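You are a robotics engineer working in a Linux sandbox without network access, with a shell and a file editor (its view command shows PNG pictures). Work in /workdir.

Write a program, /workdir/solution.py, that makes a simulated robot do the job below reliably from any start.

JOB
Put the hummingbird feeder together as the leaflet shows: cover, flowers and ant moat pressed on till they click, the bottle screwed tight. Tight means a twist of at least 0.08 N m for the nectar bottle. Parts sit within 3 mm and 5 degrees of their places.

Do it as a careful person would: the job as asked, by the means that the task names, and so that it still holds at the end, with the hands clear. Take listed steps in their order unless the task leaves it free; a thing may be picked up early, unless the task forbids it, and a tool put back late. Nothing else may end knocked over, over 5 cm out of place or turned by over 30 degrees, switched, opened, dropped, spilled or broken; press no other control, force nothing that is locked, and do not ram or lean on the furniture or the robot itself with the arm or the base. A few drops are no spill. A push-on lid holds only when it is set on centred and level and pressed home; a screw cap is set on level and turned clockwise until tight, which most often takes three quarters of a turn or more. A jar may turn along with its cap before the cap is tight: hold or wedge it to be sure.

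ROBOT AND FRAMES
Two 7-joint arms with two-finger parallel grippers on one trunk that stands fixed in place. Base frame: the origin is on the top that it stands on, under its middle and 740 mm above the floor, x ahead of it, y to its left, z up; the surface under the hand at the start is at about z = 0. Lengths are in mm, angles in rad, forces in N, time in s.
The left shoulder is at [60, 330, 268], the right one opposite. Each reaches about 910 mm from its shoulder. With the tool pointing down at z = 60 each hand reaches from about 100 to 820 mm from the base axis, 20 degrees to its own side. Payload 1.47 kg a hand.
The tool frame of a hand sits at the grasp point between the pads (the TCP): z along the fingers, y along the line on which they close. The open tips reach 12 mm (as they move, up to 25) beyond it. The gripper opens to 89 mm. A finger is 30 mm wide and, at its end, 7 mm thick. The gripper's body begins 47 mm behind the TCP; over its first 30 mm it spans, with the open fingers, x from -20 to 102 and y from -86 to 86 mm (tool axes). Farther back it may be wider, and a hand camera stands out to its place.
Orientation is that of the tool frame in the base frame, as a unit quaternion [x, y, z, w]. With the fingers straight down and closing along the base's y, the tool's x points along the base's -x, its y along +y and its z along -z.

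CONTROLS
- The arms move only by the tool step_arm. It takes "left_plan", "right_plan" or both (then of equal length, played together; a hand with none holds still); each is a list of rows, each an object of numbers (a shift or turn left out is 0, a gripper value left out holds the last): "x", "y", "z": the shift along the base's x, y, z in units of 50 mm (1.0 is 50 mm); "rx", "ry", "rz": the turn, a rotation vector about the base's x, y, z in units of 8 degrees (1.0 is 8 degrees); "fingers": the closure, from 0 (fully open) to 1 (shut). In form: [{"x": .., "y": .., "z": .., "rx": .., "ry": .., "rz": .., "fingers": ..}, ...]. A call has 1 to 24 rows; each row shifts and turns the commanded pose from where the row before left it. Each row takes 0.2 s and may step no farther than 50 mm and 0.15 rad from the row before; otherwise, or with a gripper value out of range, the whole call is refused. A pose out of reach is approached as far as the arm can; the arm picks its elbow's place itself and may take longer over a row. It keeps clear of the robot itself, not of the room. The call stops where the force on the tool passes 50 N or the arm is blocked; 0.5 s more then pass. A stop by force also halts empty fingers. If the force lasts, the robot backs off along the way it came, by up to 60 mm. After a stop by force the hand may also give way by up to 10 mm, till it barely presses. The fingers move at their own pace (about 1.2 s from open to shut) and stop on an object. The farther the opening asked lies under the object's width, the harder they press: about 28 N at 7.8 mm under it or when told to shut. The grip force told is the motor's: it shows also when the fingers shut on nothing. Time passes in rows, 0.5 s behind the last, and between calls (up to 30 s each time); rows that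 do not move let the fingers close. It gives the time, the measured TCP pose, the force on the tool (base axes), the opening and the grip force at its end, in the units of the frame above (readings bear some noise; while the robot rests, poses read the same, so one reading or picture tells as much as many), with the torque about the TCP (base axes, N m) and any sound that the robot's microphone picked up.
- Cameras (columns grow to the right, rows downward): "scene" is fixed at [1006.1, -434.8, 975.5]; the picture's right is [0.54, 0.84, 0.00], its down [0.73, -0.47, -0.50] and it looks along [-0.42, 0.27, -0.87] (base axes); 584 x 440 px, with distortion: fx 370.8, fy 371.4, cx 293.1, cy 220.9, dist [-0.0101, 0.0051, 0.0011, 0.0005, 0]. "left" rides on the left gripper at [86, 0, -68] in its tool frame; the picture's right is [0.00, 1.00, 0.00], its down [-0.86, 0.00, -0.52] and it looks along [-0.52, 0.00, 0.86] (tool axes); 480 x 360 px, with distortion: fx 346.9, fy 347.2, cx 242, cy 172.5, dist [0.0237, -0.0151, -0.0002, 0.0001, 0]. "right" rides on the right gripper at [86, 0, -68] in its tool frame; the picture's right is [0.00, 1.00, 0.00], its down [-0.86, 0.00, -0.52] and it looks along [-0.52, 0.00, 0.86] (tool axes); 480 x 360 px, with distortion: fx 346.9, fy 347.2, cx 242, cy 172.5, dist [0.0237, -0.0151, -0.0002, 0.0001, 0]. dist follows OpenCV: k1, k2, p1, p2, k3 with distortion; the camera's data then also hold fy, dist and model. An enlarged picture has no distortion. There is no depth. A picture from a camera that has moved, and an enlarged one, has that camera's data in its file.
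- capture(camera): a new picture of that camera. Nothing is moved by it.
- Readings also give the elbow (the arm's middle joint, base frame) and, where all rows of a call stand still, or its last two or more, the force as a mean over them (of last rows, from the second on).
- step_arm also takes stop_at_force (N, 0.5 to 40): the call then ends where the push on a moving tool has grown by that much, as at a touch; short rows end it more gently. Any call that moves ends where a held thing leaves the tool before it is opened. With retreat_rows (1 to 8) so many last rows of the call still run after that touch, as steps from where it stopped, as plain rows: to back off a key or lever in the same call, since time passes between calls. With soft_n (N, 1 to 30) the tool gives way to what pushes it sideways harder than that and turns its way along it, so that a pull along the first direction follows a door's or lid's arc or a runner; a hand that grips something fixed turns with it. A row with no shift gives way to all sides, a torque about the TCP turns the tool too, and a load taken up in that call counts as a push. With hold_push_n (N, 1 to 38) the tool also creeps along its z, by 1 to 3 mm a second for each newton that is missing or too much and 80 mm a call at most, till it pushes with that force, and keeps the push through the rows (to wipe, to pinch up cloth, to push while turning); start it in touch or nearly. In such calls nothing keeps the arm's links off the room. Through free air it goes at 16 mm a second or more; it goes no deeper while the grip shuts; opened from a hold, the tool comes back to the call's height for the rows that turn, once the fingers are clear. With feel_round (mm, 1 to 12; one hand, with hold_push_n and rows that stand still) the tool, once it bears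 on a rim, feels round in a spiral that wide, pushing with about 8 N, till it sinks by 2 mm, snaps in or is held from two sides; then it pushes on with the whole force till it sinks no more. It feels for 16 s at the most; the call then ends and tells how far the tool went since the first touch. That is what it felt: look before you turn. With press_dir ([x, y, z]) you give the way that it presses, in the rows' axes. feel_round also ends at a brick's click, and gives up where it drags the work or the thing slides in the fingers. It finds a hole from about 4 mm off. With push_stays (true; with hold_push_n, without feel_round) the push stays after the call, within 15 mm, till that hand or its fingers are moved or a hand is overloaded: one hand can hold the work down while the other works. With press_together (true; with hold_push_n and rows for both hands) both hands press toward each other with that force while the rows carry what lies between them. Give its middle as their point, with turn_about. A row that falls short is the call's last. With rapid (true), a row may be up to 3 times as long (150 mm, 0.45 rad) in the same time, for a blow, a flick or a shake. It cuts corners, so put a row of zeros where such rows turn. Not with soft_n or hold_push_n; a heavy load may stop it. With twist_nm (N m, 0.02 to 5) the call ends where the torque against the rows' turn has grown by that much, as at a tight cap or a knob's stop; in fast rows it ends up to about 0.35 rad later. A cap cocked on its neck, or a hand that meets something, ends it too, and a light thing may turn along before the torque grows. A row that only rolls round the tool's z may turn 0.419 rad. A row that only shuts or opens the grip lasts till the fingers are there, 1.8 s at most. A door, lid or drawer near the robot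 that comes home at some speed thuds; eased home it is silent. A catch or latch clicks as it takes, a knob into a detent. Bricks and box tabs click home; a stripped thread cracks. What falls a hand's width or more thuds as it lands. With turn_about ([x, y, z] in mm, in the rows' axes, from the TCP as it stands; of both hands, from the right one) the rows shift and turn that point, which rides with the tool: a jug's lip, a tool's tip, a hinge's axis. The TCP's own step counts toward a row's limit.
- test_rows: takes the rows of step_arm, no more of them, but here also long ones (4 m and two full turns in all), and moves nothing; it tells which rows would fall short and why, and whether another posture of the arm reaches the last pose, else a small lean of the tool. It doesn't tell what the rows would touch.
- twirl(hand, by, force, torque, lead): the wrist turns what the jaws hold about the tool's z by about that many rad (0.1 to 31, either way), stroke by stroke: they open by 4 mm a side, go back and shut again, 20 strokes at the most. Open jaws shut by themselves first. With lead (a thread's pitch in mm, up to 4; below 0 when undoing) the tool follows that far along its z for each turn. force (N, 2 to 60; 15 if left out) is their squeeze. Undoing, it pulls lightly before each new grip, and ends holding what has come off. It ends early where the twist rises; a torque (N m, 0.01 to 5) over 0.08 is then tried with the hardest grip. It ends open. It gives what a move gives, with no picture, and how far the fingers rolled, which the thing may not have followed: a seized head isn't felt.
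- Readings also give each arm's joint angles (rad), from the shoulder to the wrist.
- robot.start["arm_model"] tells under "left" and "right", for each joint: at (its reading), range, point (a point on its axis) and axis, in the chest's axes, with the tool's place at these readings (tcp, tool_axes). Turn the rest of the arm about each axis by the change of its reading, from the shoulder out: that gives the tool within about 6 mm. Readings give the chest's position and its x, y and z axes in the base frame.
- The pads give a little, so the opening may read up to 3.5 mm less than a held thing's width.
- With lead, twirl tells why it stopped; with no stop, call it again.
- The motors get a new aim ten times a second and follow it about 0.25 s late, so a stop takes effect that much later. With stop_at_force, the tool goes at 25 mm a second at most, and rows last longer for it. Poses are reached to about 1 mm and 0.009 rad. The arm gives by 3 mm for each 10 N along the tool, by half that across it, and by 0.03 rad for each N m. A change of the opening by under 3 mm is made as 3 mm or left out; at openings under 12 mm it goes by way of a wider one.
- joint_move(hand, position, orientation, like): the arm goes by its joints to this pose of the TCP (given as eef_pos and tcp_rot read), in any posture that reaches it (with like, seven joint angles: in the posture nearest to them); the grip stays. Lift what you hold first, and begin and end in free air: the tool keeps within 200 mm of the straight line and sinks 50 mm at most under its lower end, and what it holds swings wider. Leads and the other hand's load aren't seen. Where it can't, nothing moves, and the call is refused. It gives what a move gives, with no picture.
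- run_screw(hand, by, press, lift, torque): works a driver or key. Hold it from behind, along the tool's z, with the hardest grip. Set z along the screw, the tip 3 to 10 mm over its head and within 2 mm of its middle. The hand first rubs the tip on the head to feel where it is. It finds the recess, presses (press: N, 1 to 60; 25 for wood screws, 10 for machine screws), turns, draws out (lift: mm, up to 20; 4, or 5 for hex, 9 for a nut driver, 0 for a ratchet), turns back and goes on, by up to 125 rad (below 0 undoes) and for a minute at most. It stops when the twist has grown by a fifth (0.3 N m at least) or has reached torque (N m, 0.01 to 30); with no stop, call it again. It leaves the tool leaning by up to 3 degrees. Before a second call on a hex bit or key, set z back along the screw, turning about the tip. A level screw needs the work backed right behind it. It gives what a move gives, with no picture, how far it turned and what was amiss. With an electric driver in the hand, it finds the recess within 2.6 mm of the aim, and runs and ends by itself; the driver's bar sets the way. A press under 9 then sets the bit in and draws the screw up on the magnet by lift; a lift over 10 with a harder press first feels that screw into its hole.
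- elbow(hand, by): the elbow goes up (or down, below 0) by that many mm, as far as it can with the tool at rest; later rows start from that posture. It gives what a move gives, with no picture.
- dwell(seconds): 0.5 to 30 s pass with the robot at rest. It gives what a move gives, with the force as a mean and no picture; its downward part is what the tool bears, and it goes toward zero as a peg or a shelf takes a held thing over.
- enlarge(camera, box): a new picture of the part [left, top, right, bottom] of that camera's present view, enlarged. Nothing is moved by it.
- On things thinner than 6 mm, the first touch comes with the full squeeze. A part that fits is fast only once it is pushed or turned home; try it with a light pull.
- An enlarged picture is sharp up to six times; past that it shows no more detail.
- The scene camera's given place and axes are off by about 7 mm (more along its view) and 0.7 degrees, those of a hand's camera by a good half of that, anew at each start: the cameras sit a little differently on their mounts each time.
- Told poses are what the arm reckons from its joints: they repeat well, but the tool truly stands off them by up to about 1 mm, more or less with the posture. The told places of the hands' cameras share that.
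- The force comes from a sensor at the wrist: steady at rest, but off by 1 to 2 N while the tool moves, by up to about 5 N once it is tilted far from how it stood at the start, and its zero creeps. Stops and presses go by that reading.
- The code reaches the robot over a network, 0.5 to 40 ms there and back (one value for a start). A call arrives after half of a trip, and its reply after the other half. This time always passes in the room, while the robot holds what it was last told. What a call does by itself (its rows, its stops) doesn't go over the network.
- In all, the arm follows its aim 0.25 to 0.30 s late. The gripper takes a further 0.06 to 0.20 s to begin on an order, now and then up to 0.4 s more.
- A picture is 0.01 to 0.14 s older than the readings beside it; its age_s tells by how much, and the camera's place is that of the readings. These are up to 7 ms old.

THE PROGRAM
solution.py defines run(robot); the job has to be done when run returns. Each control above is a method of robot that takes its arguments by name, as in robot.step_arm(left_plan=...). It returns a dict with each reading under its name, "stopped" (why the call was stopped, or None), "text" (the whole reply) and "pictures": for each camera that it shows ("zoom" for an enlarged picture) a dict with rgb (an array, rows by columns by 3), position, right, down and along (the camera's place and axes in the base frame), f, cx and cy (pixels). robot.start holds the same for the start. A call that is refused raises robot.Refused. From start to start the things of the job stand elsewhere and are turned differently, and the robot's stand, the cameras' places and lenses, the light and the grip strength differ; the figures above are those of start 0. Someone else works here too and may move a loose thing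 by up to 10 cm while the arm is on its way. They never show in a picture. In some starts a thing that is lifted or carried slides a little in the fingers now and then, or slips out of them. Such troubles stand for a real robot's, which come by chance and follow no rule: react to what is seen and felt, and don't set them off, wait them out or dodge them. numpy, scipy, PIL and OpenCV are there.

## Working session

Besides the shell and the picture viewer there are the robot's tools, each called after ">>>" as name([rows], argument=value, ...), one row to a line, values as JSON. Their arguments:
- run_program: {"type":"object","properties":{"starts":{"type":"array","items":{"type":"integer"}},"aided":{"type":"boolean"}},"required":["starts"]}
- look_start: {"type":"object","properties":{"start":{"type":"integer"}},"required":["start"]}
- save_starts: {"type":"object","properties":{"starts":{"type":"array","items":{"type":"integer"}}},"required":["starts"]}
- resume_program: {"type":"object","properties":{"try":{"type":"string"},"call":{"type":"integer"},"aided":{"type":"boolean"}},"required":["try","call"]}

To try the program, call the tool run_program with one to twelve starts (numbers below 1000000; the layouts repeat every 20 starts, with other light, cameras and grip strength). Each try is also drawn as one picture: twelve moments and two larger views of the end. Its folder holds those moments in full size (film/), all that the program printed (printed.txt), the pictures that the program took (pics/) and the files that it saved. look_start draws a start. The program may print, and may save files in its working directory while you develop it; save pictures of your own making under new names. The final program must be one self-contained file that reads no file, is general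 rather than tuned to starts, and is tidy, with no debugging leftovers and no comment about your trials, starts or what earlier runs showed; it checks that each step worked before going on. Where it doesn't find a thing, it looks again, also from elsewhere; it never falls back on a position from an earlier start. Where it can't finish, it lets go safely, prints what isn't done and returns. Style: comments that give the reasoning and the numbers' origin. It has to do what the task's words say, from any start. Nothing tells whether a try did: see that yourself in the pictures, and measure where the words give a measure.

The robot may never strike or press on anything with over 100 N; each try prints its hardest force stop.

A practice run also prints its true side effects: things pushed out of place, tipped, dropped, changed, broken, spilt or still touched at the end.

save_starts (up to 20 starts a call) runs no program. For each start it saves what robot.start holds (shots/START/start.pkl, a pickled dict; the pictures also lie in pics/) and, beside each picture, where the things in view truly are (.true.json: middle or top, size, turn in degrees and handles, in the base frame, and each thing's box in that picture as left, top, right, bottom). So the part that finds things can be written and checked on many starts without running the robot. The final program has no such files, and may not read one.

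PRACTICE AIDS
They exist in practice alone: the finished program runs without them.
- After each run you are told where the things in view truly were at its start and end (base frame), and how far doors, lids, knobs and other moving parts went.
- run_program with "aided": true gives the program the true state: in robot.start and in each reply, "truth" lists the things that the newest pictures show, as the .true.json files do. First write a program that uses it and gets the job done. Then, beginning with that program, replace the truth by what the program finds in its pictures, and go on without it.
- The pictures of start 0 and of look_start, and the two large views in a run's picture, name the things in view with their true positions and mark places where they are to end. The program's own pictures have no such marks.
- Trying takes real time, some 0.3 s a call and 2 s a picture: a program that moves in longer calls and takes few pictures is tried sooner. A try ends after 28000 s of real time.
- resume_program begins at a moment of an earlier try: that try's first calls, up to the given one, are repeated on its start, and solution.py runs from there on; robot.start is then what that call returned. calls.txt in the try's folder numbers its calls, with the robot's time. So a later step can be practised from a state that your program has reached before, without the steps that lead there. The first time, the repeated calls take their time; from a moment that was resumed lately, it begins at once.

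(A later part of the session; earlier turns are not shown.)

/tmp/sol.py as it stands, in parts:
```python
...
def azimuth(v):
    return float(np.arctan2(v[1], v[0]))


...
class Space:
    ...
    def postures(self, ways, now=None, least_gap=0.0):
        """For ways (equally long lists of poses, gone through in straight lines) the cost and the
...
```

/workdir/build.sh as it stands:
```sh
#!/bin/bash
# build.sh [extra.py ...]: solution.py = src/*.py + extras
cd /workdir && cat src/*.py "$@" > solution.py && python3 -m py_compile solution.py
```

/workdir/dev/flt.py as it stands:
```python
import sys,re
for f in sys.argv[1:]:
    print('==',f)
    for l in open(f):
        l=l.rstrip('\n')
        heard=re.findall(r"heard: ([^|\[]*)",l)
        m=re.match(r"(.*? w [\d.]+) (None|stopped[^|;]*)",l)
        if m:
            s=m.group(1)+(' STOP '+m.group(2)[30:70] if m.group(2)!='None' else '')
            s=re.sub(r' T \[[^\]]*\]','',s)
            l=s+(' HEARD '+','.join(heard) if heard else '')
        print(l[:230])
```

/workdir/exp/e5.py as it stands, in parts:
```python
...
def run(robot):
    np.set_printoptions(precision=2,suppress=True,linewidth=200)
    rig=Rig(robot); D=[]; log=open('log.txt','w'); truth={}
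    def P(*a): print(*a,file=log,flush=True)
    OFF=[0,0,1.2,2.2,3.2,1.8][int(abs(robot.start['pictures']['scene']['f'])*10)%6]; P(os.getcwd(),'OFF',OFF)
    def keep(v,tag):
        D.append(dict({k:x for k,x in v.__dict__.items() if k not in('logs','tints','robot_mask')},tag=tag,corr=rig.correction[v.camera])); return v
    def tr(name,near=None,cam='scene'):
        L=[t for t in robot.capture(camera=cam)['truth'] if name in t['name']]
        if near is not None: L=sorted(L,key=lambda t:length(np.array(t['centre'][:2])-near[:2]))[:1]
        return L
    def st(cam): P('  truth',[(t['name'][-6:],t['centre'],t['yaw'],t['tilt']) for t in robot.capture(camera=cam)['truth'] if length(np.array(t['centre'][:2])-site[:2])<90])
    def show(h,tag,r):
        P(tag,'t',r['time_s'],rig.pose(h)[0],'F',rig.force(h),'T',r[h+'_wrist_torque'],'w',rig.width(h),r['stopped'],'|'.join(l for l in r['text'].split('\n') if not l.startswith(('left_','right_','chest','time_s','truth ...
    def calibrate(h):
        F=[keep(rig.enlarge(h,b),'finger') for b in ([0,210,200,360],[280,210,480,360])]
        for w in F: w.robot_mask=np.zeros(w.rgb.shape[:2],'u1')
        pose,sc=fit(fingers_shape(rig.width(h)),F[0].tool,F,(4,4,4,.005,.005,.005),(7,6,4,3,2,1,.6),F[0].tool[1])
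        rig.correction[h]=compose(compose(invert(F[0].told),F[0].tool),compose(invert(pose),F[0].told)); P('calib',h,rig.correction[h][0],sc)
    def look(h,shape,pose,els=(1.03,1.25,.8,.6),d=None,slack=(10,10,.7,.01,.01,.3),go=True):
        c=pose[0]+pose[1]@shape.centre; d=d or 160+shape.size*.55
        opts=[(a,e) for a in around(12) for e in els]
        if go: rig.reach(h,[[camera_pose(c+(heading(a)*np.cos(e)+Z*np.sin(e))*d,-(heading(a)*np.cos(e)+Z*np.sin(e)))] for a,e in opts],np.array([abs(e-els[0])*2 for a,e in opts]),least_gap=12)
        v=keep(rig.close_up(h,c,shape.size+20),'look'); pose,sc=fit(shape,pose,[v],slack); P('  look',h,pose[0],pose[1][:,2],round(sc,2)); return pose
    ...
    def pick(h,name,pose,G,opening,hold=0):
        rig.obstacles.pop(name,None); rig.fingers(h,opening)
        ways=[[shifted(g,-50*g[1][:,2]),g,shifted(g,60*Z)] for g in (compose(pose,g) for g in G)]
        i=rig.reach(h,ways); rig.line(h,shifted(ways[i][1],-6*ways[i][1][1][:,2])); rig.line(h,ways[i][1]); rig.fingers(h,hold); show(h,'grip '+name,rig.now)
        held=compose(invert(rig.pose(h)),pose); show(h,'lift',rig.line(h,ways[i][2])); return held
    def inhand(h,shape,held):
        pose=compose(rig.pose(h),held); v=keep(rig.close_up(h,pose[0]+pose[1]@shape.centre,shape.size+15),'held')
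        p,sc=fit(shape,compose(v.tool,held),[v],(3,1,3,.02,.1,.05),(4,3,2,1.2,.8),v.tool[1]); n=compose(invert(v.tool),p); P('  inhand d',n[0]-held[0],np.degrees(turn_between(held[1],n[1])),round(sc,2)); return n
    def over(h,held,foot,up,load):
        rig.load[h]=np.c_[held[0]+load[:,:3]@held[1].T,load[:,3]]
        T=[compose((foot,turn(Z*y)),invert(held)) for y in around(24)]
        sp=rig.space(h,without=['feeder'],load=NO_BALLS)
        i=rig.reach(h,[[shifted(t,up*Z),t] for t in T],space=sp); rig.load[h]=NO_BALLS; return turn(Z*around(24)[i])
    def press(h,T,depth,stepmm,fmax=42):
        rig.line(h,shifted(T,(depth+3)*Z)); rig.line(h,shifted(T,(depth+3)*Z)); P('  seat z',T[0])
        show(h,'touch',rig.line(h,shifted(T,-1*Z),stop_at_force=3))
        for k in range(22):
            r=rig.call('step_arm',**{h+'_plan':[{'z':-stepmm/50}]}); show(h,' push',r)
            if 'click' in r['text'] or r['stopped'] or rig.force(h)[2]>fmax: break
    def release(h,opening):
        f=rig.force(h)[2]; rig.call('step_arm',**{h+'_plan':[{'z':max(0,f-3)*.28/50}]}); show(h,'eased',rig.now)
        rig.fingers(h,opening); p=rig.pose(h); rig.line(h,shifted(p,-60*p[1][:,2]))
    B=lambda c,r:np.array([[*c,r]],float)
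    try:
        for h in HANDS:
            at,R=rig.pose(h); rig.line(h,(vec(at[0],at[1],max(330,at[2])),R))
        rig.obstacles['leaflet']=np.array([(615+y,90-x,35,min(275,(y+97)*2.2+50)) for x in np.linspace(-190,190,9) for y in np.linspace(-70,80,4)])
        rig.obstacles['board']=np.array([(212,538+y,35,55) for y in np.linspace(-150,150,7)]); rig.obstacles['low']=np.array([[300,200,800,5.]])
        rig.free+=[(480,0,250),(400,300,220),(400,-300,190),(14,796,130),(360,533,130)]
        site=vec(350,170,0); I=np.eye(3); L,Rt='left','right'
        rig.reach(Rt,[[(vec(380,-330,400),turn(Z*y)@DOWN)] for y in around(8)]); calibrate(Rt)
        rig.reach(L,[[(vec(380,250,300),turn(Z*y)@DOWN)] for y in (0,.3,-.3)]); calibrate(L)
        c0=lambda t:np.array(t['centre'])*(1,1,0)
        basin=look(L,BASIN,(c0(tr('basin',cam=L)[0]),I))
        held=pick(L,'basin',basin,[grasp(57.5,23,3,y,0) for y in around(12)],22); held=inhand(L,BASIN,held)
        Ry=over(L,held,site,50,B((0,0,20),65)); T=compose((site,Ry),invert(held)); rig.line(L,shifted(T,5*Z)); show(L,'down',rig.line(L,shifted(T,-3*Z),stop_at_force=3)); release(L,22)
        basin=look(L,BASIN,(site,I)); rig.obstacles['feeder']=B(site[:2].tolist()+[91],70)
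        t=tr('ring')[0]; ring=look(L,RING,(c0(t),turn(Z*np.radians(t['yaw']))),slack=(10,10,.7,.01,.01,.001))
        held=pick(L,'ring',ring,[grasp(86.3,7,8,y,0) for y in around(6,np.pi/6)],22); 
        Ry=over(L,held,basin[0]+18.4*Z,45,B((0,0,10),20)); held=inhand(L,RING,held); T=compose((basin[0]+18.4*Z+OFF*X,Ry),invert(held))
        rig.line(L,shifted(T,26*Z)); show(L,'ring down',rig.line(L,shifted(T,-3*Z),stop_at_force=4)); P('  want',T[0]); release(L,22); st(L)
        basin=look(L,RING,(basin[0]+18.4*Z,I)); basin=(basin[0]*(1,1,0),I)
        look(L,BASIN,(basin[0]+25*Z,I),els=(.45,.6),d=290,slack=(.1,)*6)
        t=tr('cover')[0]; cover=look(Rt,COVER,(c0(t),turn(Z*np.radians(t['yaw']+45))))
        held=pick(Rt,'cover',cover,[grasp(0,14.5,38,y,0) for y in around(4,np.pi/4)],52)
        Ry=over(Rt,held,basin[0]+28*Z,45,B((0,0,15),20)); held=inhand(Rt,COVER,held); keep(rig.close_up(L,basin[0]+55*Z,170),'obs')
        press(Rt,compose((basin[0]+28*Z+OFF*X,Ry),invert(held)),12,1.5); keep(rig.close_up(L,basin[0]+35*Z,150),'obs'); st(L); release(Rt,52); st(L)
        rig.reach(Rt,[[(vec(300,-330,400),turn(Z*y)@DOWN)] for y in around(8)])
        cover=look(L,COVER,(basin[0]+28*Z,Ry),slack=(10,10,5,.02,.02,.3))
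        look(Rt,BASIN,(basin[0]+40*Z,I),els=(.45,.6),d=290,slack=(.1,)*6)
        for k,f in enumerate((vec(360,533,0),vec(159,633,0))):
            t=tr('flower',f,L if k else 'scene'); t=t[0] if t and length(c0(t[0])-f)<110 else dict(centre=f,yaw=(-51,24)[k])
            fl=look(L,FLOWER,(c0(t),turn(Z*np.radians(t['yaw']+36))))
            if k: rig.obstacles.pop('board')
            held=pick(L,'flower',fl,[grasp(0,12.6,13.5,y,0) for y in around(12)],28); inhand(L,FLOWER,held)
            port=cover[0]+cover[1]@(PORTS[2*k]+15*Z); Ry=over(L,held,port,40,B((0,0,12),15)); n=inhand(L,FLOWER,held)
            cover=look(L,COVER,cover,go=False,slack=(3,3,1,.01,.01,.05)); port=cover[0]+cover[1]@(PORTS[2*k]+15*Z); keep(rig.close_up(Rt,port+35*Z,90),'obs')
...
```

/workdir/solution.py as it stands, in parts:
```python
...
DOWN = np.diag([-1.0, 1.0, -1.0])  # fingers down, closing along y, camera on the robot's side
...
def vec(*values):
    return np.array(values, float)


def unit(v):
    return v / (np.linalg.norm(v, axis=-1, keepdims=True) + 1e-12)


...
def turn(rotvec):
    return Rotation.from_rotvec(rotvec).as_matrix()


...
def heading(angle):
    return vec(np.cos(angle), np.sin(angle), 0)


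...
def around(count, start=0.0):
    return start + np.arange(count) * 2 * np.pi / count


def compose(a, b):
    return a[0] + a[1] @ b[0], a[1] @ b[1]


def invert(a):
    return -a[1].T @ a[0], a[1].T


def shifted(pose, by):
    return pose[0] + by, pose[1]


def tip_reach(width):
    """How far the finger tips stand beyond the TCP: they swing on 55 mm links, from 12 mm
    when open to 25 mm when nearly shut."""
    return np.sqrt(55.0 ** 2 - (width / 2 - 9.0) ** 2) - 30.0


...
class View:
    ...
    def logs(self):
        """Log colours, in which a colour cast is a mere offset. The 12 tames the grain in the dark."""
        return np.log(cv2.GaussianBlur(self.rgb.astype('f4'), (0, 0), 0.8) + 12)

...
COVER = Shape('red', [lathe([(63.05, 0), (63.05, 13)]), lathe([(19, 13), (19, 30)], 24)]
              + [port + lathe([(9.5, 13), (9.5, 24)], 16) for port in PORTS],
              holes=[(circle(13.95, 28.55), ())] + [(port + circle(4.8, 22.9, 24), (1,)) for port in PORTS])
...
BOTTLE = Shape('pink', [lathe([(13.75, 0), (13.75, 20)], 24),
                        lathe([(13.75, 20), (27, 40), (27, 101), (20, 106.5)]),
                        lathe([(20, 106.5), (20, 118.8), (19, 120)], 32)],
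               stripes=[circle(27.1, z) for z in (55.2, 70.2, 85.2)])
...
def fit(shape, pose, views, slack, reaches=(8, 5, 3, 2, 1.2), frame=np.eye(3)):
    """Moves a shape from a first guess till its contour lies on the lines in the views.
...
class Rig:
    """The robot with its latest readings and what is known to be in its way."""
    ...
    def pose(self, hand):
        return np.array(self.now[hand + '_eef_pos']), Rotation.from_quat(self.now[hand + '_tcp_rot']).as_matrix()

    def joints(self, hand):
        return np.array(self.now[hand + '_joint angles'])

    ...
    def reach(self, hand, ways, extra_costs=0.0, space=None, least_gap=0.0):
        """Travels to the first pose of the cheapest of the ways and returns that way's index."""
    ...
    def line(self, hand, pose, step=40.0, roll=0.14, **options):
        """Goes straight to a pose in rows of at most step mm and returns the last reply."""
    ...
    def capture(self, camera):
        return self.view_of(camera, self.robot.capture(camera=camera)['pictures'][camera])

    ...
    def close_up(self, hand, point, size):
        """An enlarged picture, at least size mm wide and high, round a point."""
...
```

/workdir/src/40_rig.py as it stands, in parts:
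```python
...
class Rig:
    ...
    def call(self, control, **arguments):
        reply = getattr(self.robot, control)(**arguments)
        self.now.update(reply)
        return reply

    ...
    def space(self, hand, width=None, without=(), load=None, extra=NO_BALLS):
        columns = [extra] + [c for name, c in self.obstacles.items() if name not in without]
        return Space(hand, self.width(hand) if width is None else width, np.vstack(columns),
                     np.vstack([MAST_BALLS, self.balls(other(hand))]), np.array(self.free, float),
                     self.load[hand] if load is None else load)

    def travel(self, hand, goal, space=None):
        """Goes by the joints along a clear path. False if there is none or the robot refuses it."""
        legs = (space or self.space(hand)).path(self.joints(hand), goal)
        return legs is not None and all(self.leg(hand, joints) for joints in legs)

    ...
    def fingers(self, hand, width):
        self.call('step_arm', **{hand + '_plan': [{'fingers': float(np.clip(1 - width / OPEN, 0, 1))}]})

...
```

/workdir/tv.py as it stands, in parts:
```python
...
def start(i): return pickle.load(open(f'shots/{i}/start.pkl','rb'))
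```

```bash
cd /workdir; df -h . | tail -1; du -sh runs; ls runs/009_start4/pics | head -8
python3 - <<'E'
src=open('/workdir/exp/e5.py').read()
head=src[:src.index("    try:\n")]
head=head.replace("    rig=Rig(robot);","    robot.start['pictures']={c:robot.capture(camera=c)['pictures'][c] for c in ('left','right','scene')}\n    rig=Rig(robot);")
head=head.replace("""r['stopped'],'|'.join(l for l in r['text'].split('\\n') if not l.startswith(('left_','right_','chest','time_s','truth')))[:400],[ (k,r[k]) for k in r if not k.startswith(('left_','right_','chest','time_s','truth','text','stopped','pictures'))])""",
"""(r['stopped'] or '')[:120],'|'.join(l for l in r['text'].split('\\n') if not l.startswith(('left_','right_','chest','time_s','truth','stopped')) and 'joints allow' not in l)[:400])""")
head=head.replace("OFF=[0,0,1.2,2.2,3.2,1.8][int(abs(robot.start['pictures']['scene']['f'])*10)%6]","OFF=0")
head=head.replace("if 'click' in r['text'] or","if r.get('heard') or")
open('/workdir/exp/head.py','w').write(head)
body='''    try:
        rig.obstacles['leaflet']=np.array([(615+y,90-x,35,min(275,(y+97)*2.2+50)) for x in np.linspace(-190,190,9) for y in np.linspace(-70,80,4)])
        rig.obstacles['board']=np.array([(212,538+y,35,55) for y in np.linspace(-150,150,7)]); rig.obstacles['low']=np.array([[300,200,800,5.]])
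        rig.free+=[(480,0,250),(400,300,220),(400,-300,190),(14,796,200),(360,533,200)]
        site=vec(359,173,0); I=np.eye(3); L,Rt='left','right'; rig.obstacles['feeder']=B(site[:2].tolist()+[91],70)
        rig.correction[L]=(vec(4.52,0,4.45),I); rig.correction[Rt]=(vec(-3.04,3.02,9.03),I)
        rig.reach(L,[[(vec(380,400,300),turn(Z*y)@DOWN)] for y in (0,.3,-.3)]); calibrate(L)
        cover=look(L,COVER,(site+30*Z,turn(Z*np.radians(-77+45))),slack=(10,10,5,.02,.02,.3))
        c=vec(14,796,27)
        look(L,BOTTLE,(c-60*Z,I),slack=(.1,)*6); v=rig.close_up(L,c,160); best=max((fit(BOTTLE,(c-R@BOTTLE.centre,R),[v],(5,5,2,.03,.03,.2)) for R in (np.c_[Z,np.cross(heading(a),Z),heading(a)] for a in around(12))),key=lambda r:r[1]); bottle=best[0]; P('bottle',bottle,best[1])
        ax=bottle[1][:,2]; cl=unit(np.cross(Z,ax)); G=[]
        for t in (.5,.25,0):
            a=-np.sin(t)*ax-np.cos(t)*Z; pp=bottle[0]+75*ax
            G+=[compose(invert(bottle),(pp-a*(tip_reach(54)-12),np.c_[np.cross(cl*s,a),cl*s,a])) for s in (1,-1) if np.cross(cl*s,a)@ax>0]
        held=pick(L,'bottle',bottle,G,74); P('held',held); held=inhand(L,BOTTLE,held); rig.line(L,shifted(rig.pose(L),80*Z))
        Ry=over(L,held,cover[0]+32*Z,30,np.array([[0,0,z,27.] for z in (27,60,93)])); held=inhand(L,BOTTLE,held); keep(rig.capture(L),'wide'); P('tool',rig.pose(L),rig.joints(L))
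        cover=look(L,COVER,cover,go=False,slack=(3,3,1,.01,.01,.05)); keep(rig.close_up(Rt,cover[0]+70*Z,170),'obs')
        press(L,compose((cover[0]+10*Z+OFF*X,Ry),invert(held)),22,1.5,12); keep(rig.close_up(Rt,cover[0]+70*Z,170),'obs'); st(Rt); release(L,74); st(Rt)
        P('cover',cover,rig.correction)
        keep(rig.close_up(Rt,cover[0]+70*Z,170),'obs')
    except Failed as e: P('FAILED',e); print('FAILED',e)
    finally: pickle.dump(D,open('data.pkl','wb')); log.close()
'''
open('/workdir/exp/e6.py','w').write(head+body)
E
./build.sh exp/e6.py; grep -n "def show" -A2 solution.py | cut -c1-400
```

```text
/dev/vda        252G  2.0G   80G   3% /
574M	runs
000_left.json
000_left.png
000_right.json
000_right.png
000_scene.json
000_scene.png
004_zoom.json
004_zoom.png
425:    def shows(self, points, margin=3):
426-        """Whether points lie in the picture and off the robot."""
427-        pixels = self.project(points)
--
798:    def show(h,tag,r):
799-        P(tag,'t',r['time_s'],rig.pose(h)[0],'F',rig.force(h),'T',r[h+'_wrist_torque'],'w',rig.width(h),(r['stopped'] or '')[:120],'|'.join(l for l in r['text'].split('\n') if not l.startswith(('left_','right_','chest','time_s','truth','stopped')) and 'joints allow' not in l)[:400])
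800-    def calibrate(h):
```

>>> resume_program(try="runs/009_start4", call=186, aided=true)

```text
start 4: the program ran to its end; ended at 205 s after 38 calls; force stops 0; side effects: none; picture: runs/010_start4/film.png
truly, at the start (base frame, mm): feeder basin middle [285.0, 239.0, 20.0], turned -82.0 degrees; perch ring middle [211.0, 33.0, 10.0], turned 178.0 degrees; feeder cover middle [342.0, -215.0, 15.0], turned -113.0 degrees; plastic flower middle [169.0, 261.0, 13.0], turned 55.0 degrees; plastic flower middle [360.0, 533.0, 13.0], turned -51.0 degrees; plastic flower middle [260.0, 438.0, 12.0], turned -5.0 degrees; plastic flower middle [159.0, 633.0, 13.0], turned 24.0 degrees; nectar bottle middle [14.0, 796.0, 27.0], turned 153.0 degrees; ant moat middle [339.0, 464.0, 28.0], turned 10.0 degrees; feeder leaflet middle [615.0, 90.0, 133.0], turned -90.0 degrees; drying board middle [212.0, 538.0, 28.0], turned -93.0 degrees
truly, at the end (base frame, mm): feeder basin middle [356.0, 168.0, 20.0], turned -86.0 degrees; perch ring middle [356.0, 168.0, 28.0], turned 178.0 degrees; feeder cover middle [356.0, 168.0, 45.0], turned -79.0 degrees; plastic flower middle [169.0, 261.0, 13.0], turned 55.0 degrees; plastic flower middle [392.0, 144.0, 58.0], turned -115.0 degrees; plastic flower middle [260.0, 438.0, 12.0], turned -5.0 degrees; plastic flower middle [320.0, 192.0, 58.0], turned -93.0 degrees; nectar bottle middle [356.0, 168.0, 113.0], turned 71.0 degrees; ant moat middle [339.0, 464.0, 28.0], turned 10.0 degrees; feeder leaflet middle [615.0, 90.0, 133.0], turned -90.0 degrees; drying board middle [212.0, 538.0, 28.0], turned -93.0 degrees
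```

```bash
cd /workdir; cut -c1-220 runs/010_start4/log.txt; tail -3 runs/010_start4/calls.txt
```

```text
/workdir/runs/010_start4 OFF 0
calib left [ 0.02 -0.03 -1.04] 0.8036348615373884
  look left [355.13 167.97  35.27] [-0. -0.  1.] 0.89
  look left [ 11.43 796.85 -32.94] [ 0.04 -0.01  1.  ] 0.12
bottle (array([ -9.48, 744.93,  29.12]), array([[-0.  ,  0.88,  0.47],
       [-0.  , -0.47,  0.88],
       [ 1.  ,  0.  ,  0.01]])) 0.8185695763790246
grip bottle t 189.1 [ 24.7 811.7  40. ] F [ 0.5 -0.2  0.1] T [0.03, 0.0, -0.01] w 53.6  
lift t 190.2 [ 26.2 811.2  99.7] F [ 0.1 -0.4 -0.4] T [0.07, -0.01, 0.0] w 53.6  
held (array([-74.99,   0.89,  10.98]), array([[-0.01, -0.  ,  1.  ],
       [-0.01,  1.  ,  0.  ],
       [-1.  , -0.01, -0.01]]))
  inhand d [-1.15  0.82  1.67] [-0.03  1.2  -1.05] 0.18
  inhand d [-0.87  0.57  0.91] [ 0.02  1.32 -0.72] 0.19
tool (array([360.9, 177. , 173.2]), array([[-0.03, -0.87, -0.5 ],
       [-0.02,  0.5 , -0.87],
       [ 1.  , -0.02, -0.03]])) [-0.64  0.47  0.48  2.23  0.82  1.72 -2.66]
  look left [356.17 169.92  35.14] [-0. -0.  1.] 0.18
  seat z [360.88 178.23 122.78]
touch t 199.4 [360.8 177.9 139.1] F [ 0.7 -1.4  2.6] T [-0.17, 0.26, -0.27] w 52.9 stopped in row 1 (left hand): the force on the tool changed by as much as was asked; the commanded pose now lies on the  
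 push t 200.1 [361.7 178.  139. ] F [ 0.9 -1.   5.7] T [-0.23, 0.43, -0.31] w 52.9  
 push t 200.9 [362.1 178.  138.8] F [1.2 0.3 9.6] T [-0.24, 0.53, -0.27] w 52.9  
 push t 201.6 [362.  178.3 138.5] F [ 2.5  1.8 17.4] T [-0.22, 0.72, -0.3] w 52.9  
  truth [(' basin', [358.0, 168.0, 21.0], -84.0, 1), ('h ring', [359.0, 168.0, 28.0], 179.0, 1), (' cover', [358.0, 168.0, 46.0], -78.0, 1), ('flower', [394.0, 145.0, 59.0], -114.0, 1), ('flower', [322.0, 191.0, 58.0], -
eased t 202.4 [360.9 177.7 138.9] F [ 0.7 -1.5  3.8] T [-0.23, 0.37, -0.3] w 52.9  
  truth [(' basin', [356.0, 168.0, 20.0], -86.0, 0), ('h ring', [356.0, 168.0, 28.0], 178.0, 0), (' cover', [356.0, 168.0, 45.0], -79.0, 0), ('flower', [392.0, 144.0, 58.0], -115.0, 0), ('flower', [320.0, 192.0, 58.0], -
cover (array([356.17, 169.92,  35.14]), array([[ 0.84,  0.55, -0.  ],
       [-0.55,  0.84, -0.  ],
       [ 0.  ,  0.  ,  1.  ]])) {'left': (array([ 0.02, -0.03, -1.04]), array([[ 1.  ,  0.  ,  0.01],
       [-0.  ,  1.  ,  0.  ],
       [-0.01, -0.  ,  1.  ]])), 'right': (array([-3.04,  3.02,  9.03]), array([[1., 0., 0.],
       [0., 1., 0.],
       [0., 0., 1.]])), 'scene': (array([0., 0., 0.]), array([[1., 0., 0.],
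       [0., 1., 0.],
       [0., 0., 1.]]))}
222 204.9 s step_arm
223 205.0 s capture
224 205.0 s enlarge
```

View /workdir/runs/010_start4/film.png

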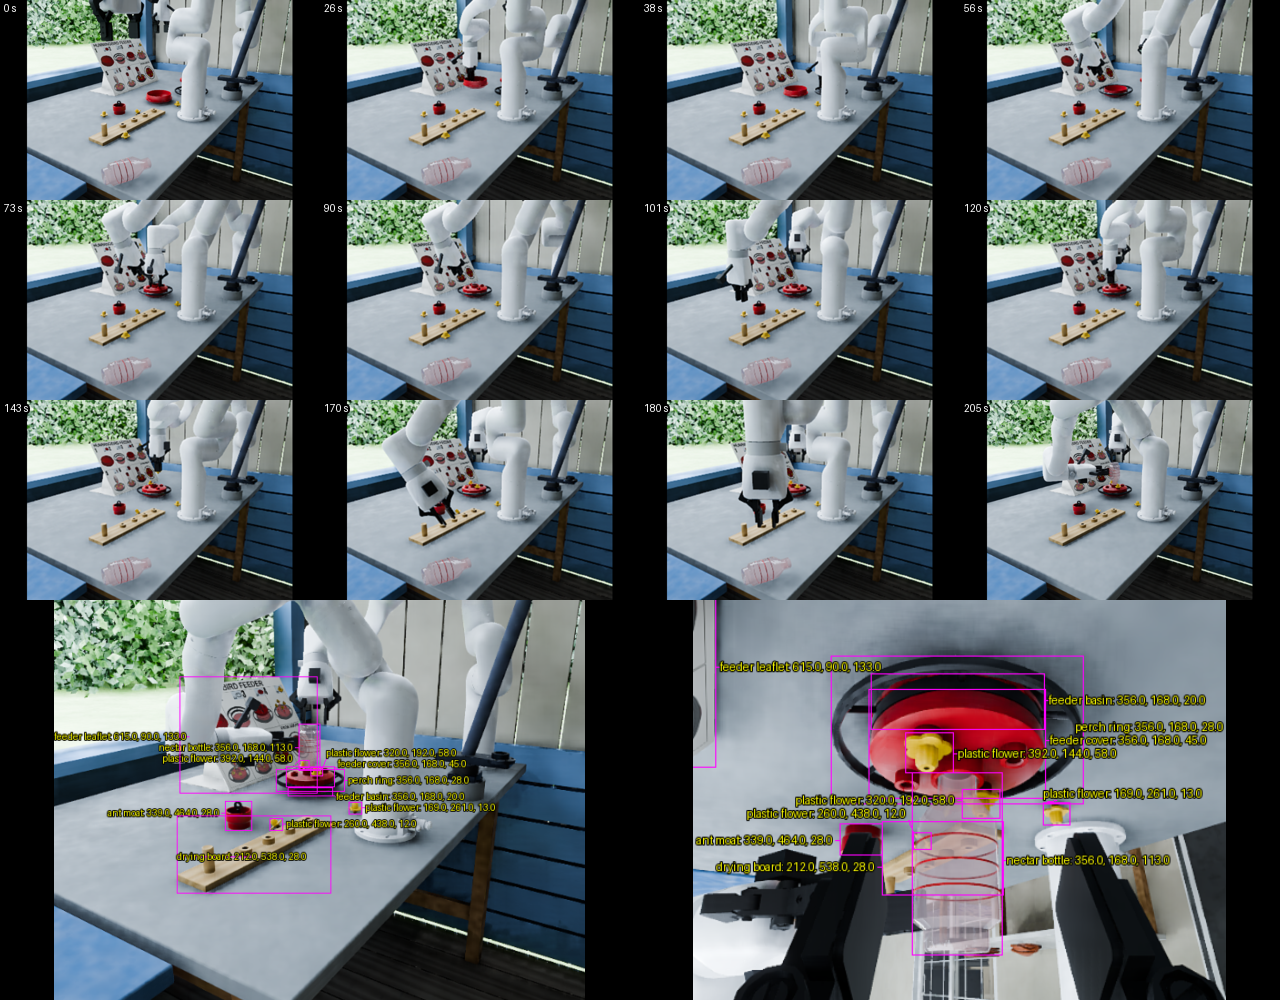

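```bash
cd /workdir; python3 - <<'E'
head=open('/workdir/exp/head.py').read()
head=head.replace("    robot.start['pictures']={c:","    robot.start=robot.dwell(seconds=1.0)\n    robot.start['pictures']={c:")
open('/workdir/exp/head.py','w').write(head)
body='''    try:
        rig.obstacles['leaflet']=np.array([(615+y,90-x,35,min(275,(y+97)*2.2+50)) for x in np.linspace(-190,190,9) for y in np.linspace(-70,80,4)])
        rig.obstacles['board']=np.array([(212,538+y,35,55) for y in np.linspace(-150,150,7)]); rig.obstacles['low']=np.array([[300,200,800,5.]])
        rig.free+=[(480,0,250),(400,300,220),(400,-300,190),(14,796,200),(360,533,200)]
        site=vec(356,168,0); I=np.eye(3); L,Rt='left','right'; rig.obstacles['feeder']=np.array([[356,168,91,70.],[356,168,28,175]])
        rig.correction[L]=(vec(4.52,0,4.45),I); rig.correction[Rt]=(vec(-3.04,3.02,9.03),I)
        rig.line(L,shifted(rig.pose(L),130*Z))
        rig.reach(L,[[(vec(380,400,300),turn(Z*y)@DOWN)] for y in (0,.3,-.3)]); calibrate(L)
        def tt(): 
            P('   ',[(t['name'][-5:],t['centre'],t['yaw'],t['tilt']) for t in robot.capture(camera='scene')['truth'] if t['name'][-5:] in('cover','ottle',' moat')])
        top=site+(53+120-45+tip_reach(54))*Z
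        ways=[[(top+70*Z,turn(Z*y)@DOWN),(top,turn(Z*y)@DOWN)] for y in around(24)]
        sp=rig.space(L,without=['feeder']); c,J=sp.postures(ways); P(c,J[:,6])
        # clockwise from above lowers the left arm's joint 7?
        i=rig.reach(L,ways,np.where(np.isfinite(c),(J[:,6]-2.7)**2*3,99),space=sp); P('q',rig.joints(L))
        keep(rig.capture(L),'wide'); rig.line(L,shifted(ways[i][1],5*Z)); rig.line(L,ways[i][1]); rig.fingers(L,0); show(L,'grip',rig.now); tt(); keep(rig.capture(L),'wide')
        for k in range(14):
            r=rig.call('step_arm',left_plan=[{'rz':-np.degrees(.2)/8}]*2,hold_push_n=12); show(L,'turn',r); P('    q7',rig.joints(L)[6],'yaw',round(np.degrees(azimuth(rig.pose(L)[1][:,0])),1)); tt()
            if abs(r['left_wrist_torque'][2])>.35 or abs(rig.joints(L)[6])>2.9 and k>2: break
        keep(rig.close_up(Rt,site+70*Z,170),'obs')
    except Failed as e: P('FAILED',e); print('FAILED',e)
    finally: pickle.dump(D,open('data.pkl','wb')); log.close()
'''
open('/workdir/exp/e7.py','w').write(head+body)
E
./build.sh exp/e7.py
```

```text
(no output)
```

>>> resume_program(try="runs/010_start4", call=222, aided=true)

```text
start 4: the program ran to its end; ended at 220 s after 24 calls; force stops 0; side effects: feeder bottle is still touched; picture: runs/011_start4/film.png
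truly, at the start (base frame, mm): feeder basin middle [285.0, 239.0, 20.0], turned -82.0 degrees; perch ring middle [211.0, 33.0, 10.0], turned 178.0 degrees; feeder cover middle [342.0, -215.0, 15.0], turned -113.0 degrees; plastic flower middle [169.0, 261.0, 13.0], turned 55.0 degrees; plastic flower middle [360.0, 533.0, 13.0], turned -51.0 degrees; plastic flower middle [260.0, 438.0, 12.0], turned -5.0 degrees; plastic flower middle [159.0, 633.0, 13.0], turned 24.0 degrees; nectar bottle middle [14.0, 796.0, 27.0], turned 153.0 degrees; ant moat middle [339.0, 464.0, 28.0], turned 10.0 degrees; feeder leaflet middle [615.0, 90.0, 133.0], turned -90.0 degrees; drying board middle [212.0, 538.0, 28.0], turned -93.0 degrees
truly, at the end (base frame, mm): feeder basin middle [358.0, 168.0, 20.0], turned -90.0 degrees; perch ring middle [358.0, 169.0, 27.0], turned 169.0 degrees; feeder cover middle [358.0, 168.0, 45.0], turned -84.0 degrees; plastic flower middle [169.0, 261.0, 13.0], turned 55.0 degrees; plastic flower middle [391.0, 141.0, 58.0], turned -119.0 degrees; plastic flower middle [260.0, 438.0, 12.0], turned -5.0 degrees; plastic flower middle [324.0, 195.0, 58.0], turned -97.0 degrees; nectar bottle middle [357.0, 168.0, 112.0], turned 25.0 degrees; ant moat middle [339.0, 464.0, 28.0], turned 10.0 degrees; feeder leaflet middle [615.0, 90.0, 133.0], turned -90.0 degrees; drying board middle [212.0, 538.0, 28.0], turned -93.0 degrees
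```

```bash
cd /workdir; cut -c1-260 runs/011_start4/log.txt; tail -3 runs/011_start4/calls.txt
```

```text
/workdir/runs/011_start4 OFF 0
calib left [-0.23 -2.18  0.16] 0.6683642329001913
[0.   0.   0.   0.   0.   0.   0.   0.   0.   0.   0.   0.   0.   0.   0.   0.   0.   0.   0.   0.   0.   0.12 0.5  0.15] [-2.64 -2.38 -2.12 -1.86 -1.59 -1.33 -1.07 -0.81 -0.55 -0.28 -0.02  0.24  0.5   0.76  1.02  1.29  1.55  1.81  2.07  2.33  2.6   2.63 -2.46
q [ 1.77 -0.95 -0.99  2.43 -0.76  1.43 -2.74]
grip t 216.0 [355.7 168.  150.8] F [0.5 0.  0.3] T [0.01, 0.07, -0.01] w 54.1  
    [('cover', [356.0, 168.0, 45.0], -79.0, 0), ('ottle', [356.0, 168.0, 113.0], 65.0, 0), (' moat', [339.0, 464.0, 28.0], 10.0, 0)]
turn t 217.0 [357.1 166.8 150.3] F [ 0.2  1.9 12.7] T [0.04, 0.15, 0.01] w 54.1  
    q7 -3.068 yaw 112.4
    [('cover', [358.0, 167.0, 45.0], -80.0, 0), ('ottle', [357.0, 167.0, 112.0], 43.0, 0), (' moat', [339.0, 464.0, 28.0], 10.0, 0)]
turn t 218.1 [357.3 167.3 149.8] F [ 1.4  1.5 13.5] T [-0.14, -0.2, 0.02] w 54.1  left hand out of reach, approached as far as the arm can: row 2 (row 2: joint 2, 7 at its end (1 is at the shoulder); short by 0.0 mm and 0.087 rad)
    q7 -3.081 yaw 94.6
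    [('cover', [358.0, 168.0, 45.0], -84.0, 0), ('ottle', [358.0, 168.0, 112.0], 25.0, 0), (' moat', [339.0, 464.0, 28.0], 10.0, 0)]
turn t 218.8 [356.9 167.5 149.7] F [ 2.7  0.5 13.8] T [0.03, -0.14, -0.01] w 54.1  left hand out of reach, approached as far as the arm can: row 1 (row 1: joint 2, 7 at its end (1 is at the shoulder); short by 0.0 mm and 0.192 rad)
    q7 -3.06 yaw 94.6
    [('cover', [358.0, 168.0, 45.0], -84.0, 0), ('ottle', [358.0, 168.0, 112.0], 25.0, 0), (' moat', [339.0, 464.0, 28.0], 10.0, 0)]
turn t 219.6 [356.8 167.5 149.7] F [ 2.5  0.6 13.9] T [0.03, -0.14, -0.01] w 54.1  left hand out of reach, approached as far as the arm can: row 1 (row 1: joint 2, 7 at its end (1 is at the shoulder); short by 0.0 mm and 0.192 rad)
    q7 -3.06 yaw 94.6
    [('cover', [358.0, 168.0, 45.0], -84.0, 0), ('ottle', [357.0, 168.0, 112.0], 25.0, 0), (' moat', [339.0, 464.0, 28.0], 10.0, 0)]
244 219.6 s step_arm
245 219.6 s capture
246 219.7 s enlarge
```

```bash
cd /workdir; python3 - <<'E'
head=open('/workdir/exp/head.py').read()
body='''    try:
        rig.obstacles['leaflet']=np.array([(615+y,90-x,35,min(275,(y+97)*2.2+50)) for x in np.linspace(-190,190,9) for y in np.linspace(-70,80,4)])
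        rig.obstacles['board']=np.array([(212,538+y,35,55) for y in np.linspace(-150,150,7)]); rig.obstacles['low']=np.array([[300,200,800,5.]])
        rig.free+=[(480,0,250),(400,300,220),(400,-300,190),(14,796,200),(360,533,200)]
        site=vec(357.5,168,0); I=np.eye(3); L,Rt='left','right'; rig.obstacles['feeder']=np.array([[356,168,91,70.],[356,168,28,175]])
        rig.correction[L]=(vec(4.52,0,4.45),I); rig.correction[Rt]=(vec(-3.04,3.02,9.03),I)
        def tt(): 
            P('   ',[(t['name'][-5:],t['centre'],t['yaw'],t['tilt']) for t in robot.capture(camera='scene')['truth'] if t['name'][-5:] in('cover','ottle',' moat')])
        rig.fingers(L,74); rig.line(L,shifted(rig.pose(L),80*Z))
        top=site+(52+120-45+tip_reach(54))*Z
        ways=[[(top+70*Z,turn(Z*y)@DOWN),(top,turn(Z*y)@DOWN)] for y in around(24)]
        sp=rig.space(L,without=['feeder']); c,J=sp.postures(ways); i=int(np.argmin(c+(J[:,6]-2.6)**2)); P(rig.travel(L,J[i]),J[i],rig.joints(L))
        rig.line(L,shifted(ways[i][1],5*Z)); rig.line(L,ways[i][1]); rig.fingers(L,0); show(L,'grip',rig.now); tt(); keep(rig.capture(L),'wide')
        for k in range(14):
            r=rig.call('step_arm',left_plan=[{'rz':-np.degrees(.2)/8}]*2,hold_push_n=12); show(L,'turn',r); P('    q7',rig.joints(L)[6],'yaw',round(np.degrees(azimuth(rig.pose(L)[1][:,0])),1)); tt()
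            if abs(r['left_wrist_torque'][2])>.35 or abs(rig.joints(L)[6])>2.7 and k>2: break
        keep(rig.close_up(Rt,site+70*Z,170),'obs')
    except Failed as e: P('FAILED',e); print('FAILED',e)
    finally: pickle.dump(D,open('data.pkl','wb')); log.close()
'''
open('/workdir/exp/e7.py','w').write(head+body)
E
./build.sh exp/e7.py
```

```text
(no output)
```

>>> resume_program(try="runs/011_start4", call=244, aided=true)

```text
start 4: the program ran to its end; ended at 248 s after 41 calls; force stops 0; side effects: feeder bottle is still touched; picture: runs/012_start4/film.png
truly, at the start (base frame, mm): feeder basin middle [285.0, 239.0, 20.0], turned -82.0 degrees; perch ring middle [211.0, 33.0, 10.0], turned 178.0 degrees; feeder cover middle [342.0, -215.0, 15.0], turned -113.0 degrees; plastic flower middle [169.0, 261.0, 13.0], turned 55.0 degrees; plastic flower middle [360.0, 533.0, 13.0], turned -51.0 degrees; plastic flower middle [260.0, 438.0, 12.0], turned -5.0 degrees; plastic flower middle [159.0, 633.0, 13.0], turned 24.0 degrees; nectar bottle middle [14.0, 796.0, 27.0], turned 153.0 degrees; ant moat middle [339.0, 464.0, 28.0], turned 10.0 degrees; feeder leaflet middle [615.0, 90.0, 133.0], turned -90.0 degrees; drying board middle [212.0, 538.0, 28.0], turned -93.0 degrees
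truly, at the end (base frame, mm): feeder basin middle [360.0, 167.0, 20.0], turned -91.0 degrees; perch ring middle [360.0, 168.0, 27.0], turned 169.0 degrees; feeder cover middle [360.0, 167.0, 45.0], turned -85.0 degrees; plastic flower middle [169.0, 261.0, 13.0], turned 55.0 degrees; plastic flower middle [393.0, 140.0, 58.0], turned -120.0 degrees; plastic flower middle [260.0, 438.0, 12.0], turned -5.0 degrees; plastic flower middle [327.0, 195.0, 58.0], turned -98.0 degrees; nectar bottle middle [360.0, 167.0, 108.0], turned 64.0 degrees; ant moat middle [339.0, 464.0, 28.0], turned 10.0 degrees; feeder leaflet middle [615.0, 90.0, 133.0], turned -90.0 degrees; drying board middle [212.0, 538.0, 28.0], turned -93.0 degrees
```

```bash
cd /workdir; cut -c1-200 runs/012_start4/log.txt; tail -3 runs/012_start4/calls.txt
```

```text
/workdir/runs/012_start4 OFF 0
True [ 0.5  -0.44  0.    2.49  0.    1.09  2.59] [ 0.46 -0.43  0.04  2.49  0.01  1.09  2.58]
grip t 234.5 [357.4 167.9 148.6] F [0.5 0.  0.6] T [0.04, 0.08, 0.0] w 53.6  
    [('cover', [358.0, 168.0, 45.0], -84.0, 0), ('ottle', [358.0, 168.0, 112.0], 25.0, 0), (' moat', [339.0, 464.0, 28.0], 10.0, 0)]
turn t 235.5 [358.9 167.3 148.1] F [-2.1  2.2 11.8] T [0.07, 0.24, 0.01] w 53.6  
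    q7 2.204 yaw 97.5
    [('cover', [359.0, 167.0, 45.0], -84.0, 0), ('ottle', [359.0, 167.0, 112.0], 2.0, 0), (' moat', [339.0, 464.0, 28.0], 10.0, 0)]
turn t 236.5 [359.2 167.2 147.9] F [-2.   2.1 11.9] T [0.13, 0.27, 0.01] w 53.6  
    q7 1.813 yaw 74.3
    [('cover', [359.0, 167.0, 45.0], -84.0, 0), ('ottle', [359.0, 167.0, 112.0], -21.0, 0), (' moat', [339.0, 464.0, 28.0], 10.0, 0)]
turn t 237.4 [359.2 167.3 147.6] F [-1.   0.6 11.1] T [0.09, 0.23, 0.0] w 53.6  
    q7 1.433 yaw 51.7
    [('cover', [359.0, 167.0, 45.0], -84.0, 0), ('ottle', [359.0, 167.0, 111.0], -44.0, 0), (' moat', [339.0, 464.0, 28.0], 10.0, 0)]
turn t 238.4 [359.6 167.2 147.5] F [-0.9  0.5 11.5] T [0.09, 0.29, 0.01] w 53.6  
    q7 1.047 yaw 28.6
    [('cover', [359.0, 167.0, 45.0], -84.0, 0), ('ottle', [359.0, 167.0, 111.0], -67.0, 0), (' moat', [339.0, 464.0, 28.0], 10.0, 0)]
turn t 239.4 [359.7 167.  147.2] F [-1.2  0.7 10.9] T [0.1, 0.21, 0.01] w 53.6  
    q7 0.665 yaw 5.8
    [('cover', [359.0, 167.0, 45.0], -85.0, 0), ('ottle', [359.0, 167.0, 111.0], -90.0, 0), (' moat', [339.0, 464.0, 28.0], 10.0, 0)]
turn t 240.4 [359.7 166.4 146.8] F [-0.8  0.4 10.7] T [-0.08, 0.17, 0.02] w 53.6  
    q7 0.284 yaw -17.0
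    [('cover', [360.0, 167.0, 45.0], -85.0, 0), ('ottle', [360.0, 167.0, 111.0], -112.0, 0), (' moat', [339.0, 464.0, 28.0], 10.0, 0)]
turn t 241.3 [359.6 166.6 146.5] F [-0.2 -1.3 10.1] T [-0.11, 0.12, 0.01] w 53.6  
    q7 -0.103 yaw -40.1
    [('cover', [360.0, 167.0, 45.0], -85.0, 0), ('ottle', [360.0, 167.0, 110.0], -135.0, 0), (' moat', [339.0, 464.0, 28.0], 10.0, 0)]
turn t 242.3 [359.4 166.3 146.4] F [-1.   0.4 11.2] T [0.0, 0.16, 0.01] w 53.6  
    q7 -0.489 yaw -63.2
    [('cover', [360.0, 167.0, 45.0], -85.0, 0), ('ottle', [360.0, 167.0, 110.0], -159.0, 0), (' moat', [339.0, 464.0, 28.0], 10.0, 0)]
turn t 243.4 [359.  166.5 146.2] F [-0.1 -0.9 11. ] T [0.11, 0.23, 0.01] w 53.6  
    q7 -0.869 yaw -86.0
    [('cover', [360.0, 167.0, 45.0], -85.0, 0), ('ottle', [360.0, 167.0, 110.0], 179.0, 0), (' moat', [339.0, 464.0, 28.0], 10.0, 0)]
turn t 244.4 [359.  166.5 145.9] F [-0.2  0.4 11.2] T [0.18, 0.3, 0.01] w 53.6  
    q7 -1.246 yaw -108.8
    [('cover', [360.0, 167.0, 45.0], -85.0, 0), ('ottle', [360.0, 167.0, 110.0], 156.0, 0), (' moat', [339.0, 464.0, 28.0], 10.0, 0)]
turn t 245.4 [359.1 166.7 145.3] F [-0.1  0.4 11.2] T [0.16, 0.25, 0.0] w 53.6  
    q7 -1.621 yaw -131.7
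    [('cover', [360.0, 167.0, 45.0], -85.0, 0), ('ottle', [360.0, 167.0, 109.0], 133.0, 0), (' moat', [339.0, 464.0, 28.0], 10.0, 0)]
turn t 246.3 [359.1 166.8 145.1] F [-0.7  0.5 11.7] T [0.18, 0.2, 0.02] w 53.6  
    q7 -1.998 yaw -154.7
    [('cover', [360.0, 167.0, 45.0], -85.0, 0), ('ottle', [360.0, 167.0, 109.0], 110.0, 0), (' moat', [339.0, 464.0, 28.0], 10.0, 0)]
turn t 247.3 [359.  166.8 144.8] F [-0.7  0.8 12. ] T [0.19, 0.22, 0.02] w 53.6  
    q7 -2.367 yaw -177.6
    [('cover', [360.0, 167.0, 45.0], -85.0, 0), ('ottle', [360.0, 167.0, 109.0], 87.0, 0), (' moat', [339.0, 464.0, 28.0], 10.0, 0)]
turn t 248.3 [358.9 166.9 144.5] F [-1.4  0.5 12.1] T [0.17, 0.17, 0.01] w 53.6  
    q7 -2.735 yaw 159.5
    [('cover', [360.0, 167.0, 45.0], -85.0, 0), ('ottle', [360.0, 167.0, 108.0], 64.0, 0), (' moat', [339.0, 464.0, 28.0], 10.0, 0)]
283 248.3 s step_arm
284 248.3 s capture
285 248.3 s enlarge
```

```bash
cd /workdir; python3 - <<'E'
s=open('/workdir/exp/e7.py').read()
a=s.index("        rig.fingers(L,74); rig.line"); b=s.index("        keep(rig.close_up(Rt,site+70*Z,170),'obs')\n    except")
s=s[:a]+'''        rig.call('step_arm',left_plan=[{'z':5/50}]); rig.fingers(L,68); show(L,'open',rig.now); tt()
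        show(L,'back',rig.call('step_arm',left_plan=[{'rz':np.degrees(.41)/8}]*13)); rig.fingers(L,0); show(L,'grip',rig.now)
        show(L,'fast',rig.call('step_arm',left_plan=[{'rz':-np.degrees(.14)/8}]*24,hold_push_n=15,twist_nm=0.04)); P('    q7',rig.joints(L)[6]); tt()
        for k in range(14):
            r=rig.call('step_arm',left_plan=[{'rz':-np.degrees(.06)/8}],hold_push_n=15); show(L,'turn',r); P('    q7',rig.joints(L)[6],'yaw',round(np.degrees(azimuth(rig.pose(L)[1][:,0])),1)); tt()
            if abs(r['left_wrist_torque'][2])>.45 or abs(rig.joints(L)[6])>2.8 and k>2: break
'''+s[b:]
open('/workdir/exp/e8.py','w').write(s)
E
./build.sh exp/e8.py
```

```text
(no output)
```

>>> resume_program(try="runs/012_start4", call=283, aided=true)

```text
start 4: the program ran to its end; ended at 276 s after 40 calls; force stops 0; side effects: feeder bottle is still touched; picture: runs/013_start4/film.png
truly, at the start (base frame, mm): feeder basin middle [285.0, 239.0, 20.0], turned -82.0 degrees; perch ring middle [211.0, 33.0, 10.0], turned 178.0 degrees; feeder cover middle [342.0, -215.0, 15.0], turned -113.0 degrees; plastic flower middle [169.0, 261.0, 13.0], turned 55.0 degrees; plastic flower middle [360.0, 533.0, 13.0], turned -51.0 degrees; plastic flower middle [260.0, 438.0, 12.0], turned -5.0 degrees; plastic flower middle [159.0, 633.0, 13.0], turned 24.0 degrees; nectar bottle middle [14.0, 796.0, 27.0], turned 153.0 degrees; ant moat middle [339.0, 464.0, 28.0], turned 10.0 degrees; feeder leaflet middle [615.0, 90.0, 133.0], turned -90.0 degrees; drying board middle [212.0, 538.0, 28.0], turned -93.0 degrees
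truly, at the end (base frame, mm): feeder basin middle [361.0, 166.0, 20.0], turned -93.0 degrees; perch ring middle [361.0, 167.0, 27.0], turned 167.0 degrees; feeder cover middle [361.0, 166.0, 45.0], turned -87.0 degrees; plastic flower middle [169.0, 261.0, 13.0], turned 55.0 degrees; plastic flower middle [393.0, 138.0, 58.0], turned -122.0 degrees; plastic flower middle [260.0, 438.0, 12.0], turned -5.0 degrees; plastic flower middle [329.0, 195.0, 58.0], turned -100.0 degrees; nectar bottle middle [361.0, 166.0, 106.0], turned -177.0 degrees; ant moat middle [339.0, 464.0, 28.0], turned 10.0 degrees; feeder leaflet middle [615.0, 90.0, 133.0], turned -90.0 degrees; drying board middle [212.0, 538.0, 28.0], turned -93.0 degrees
```

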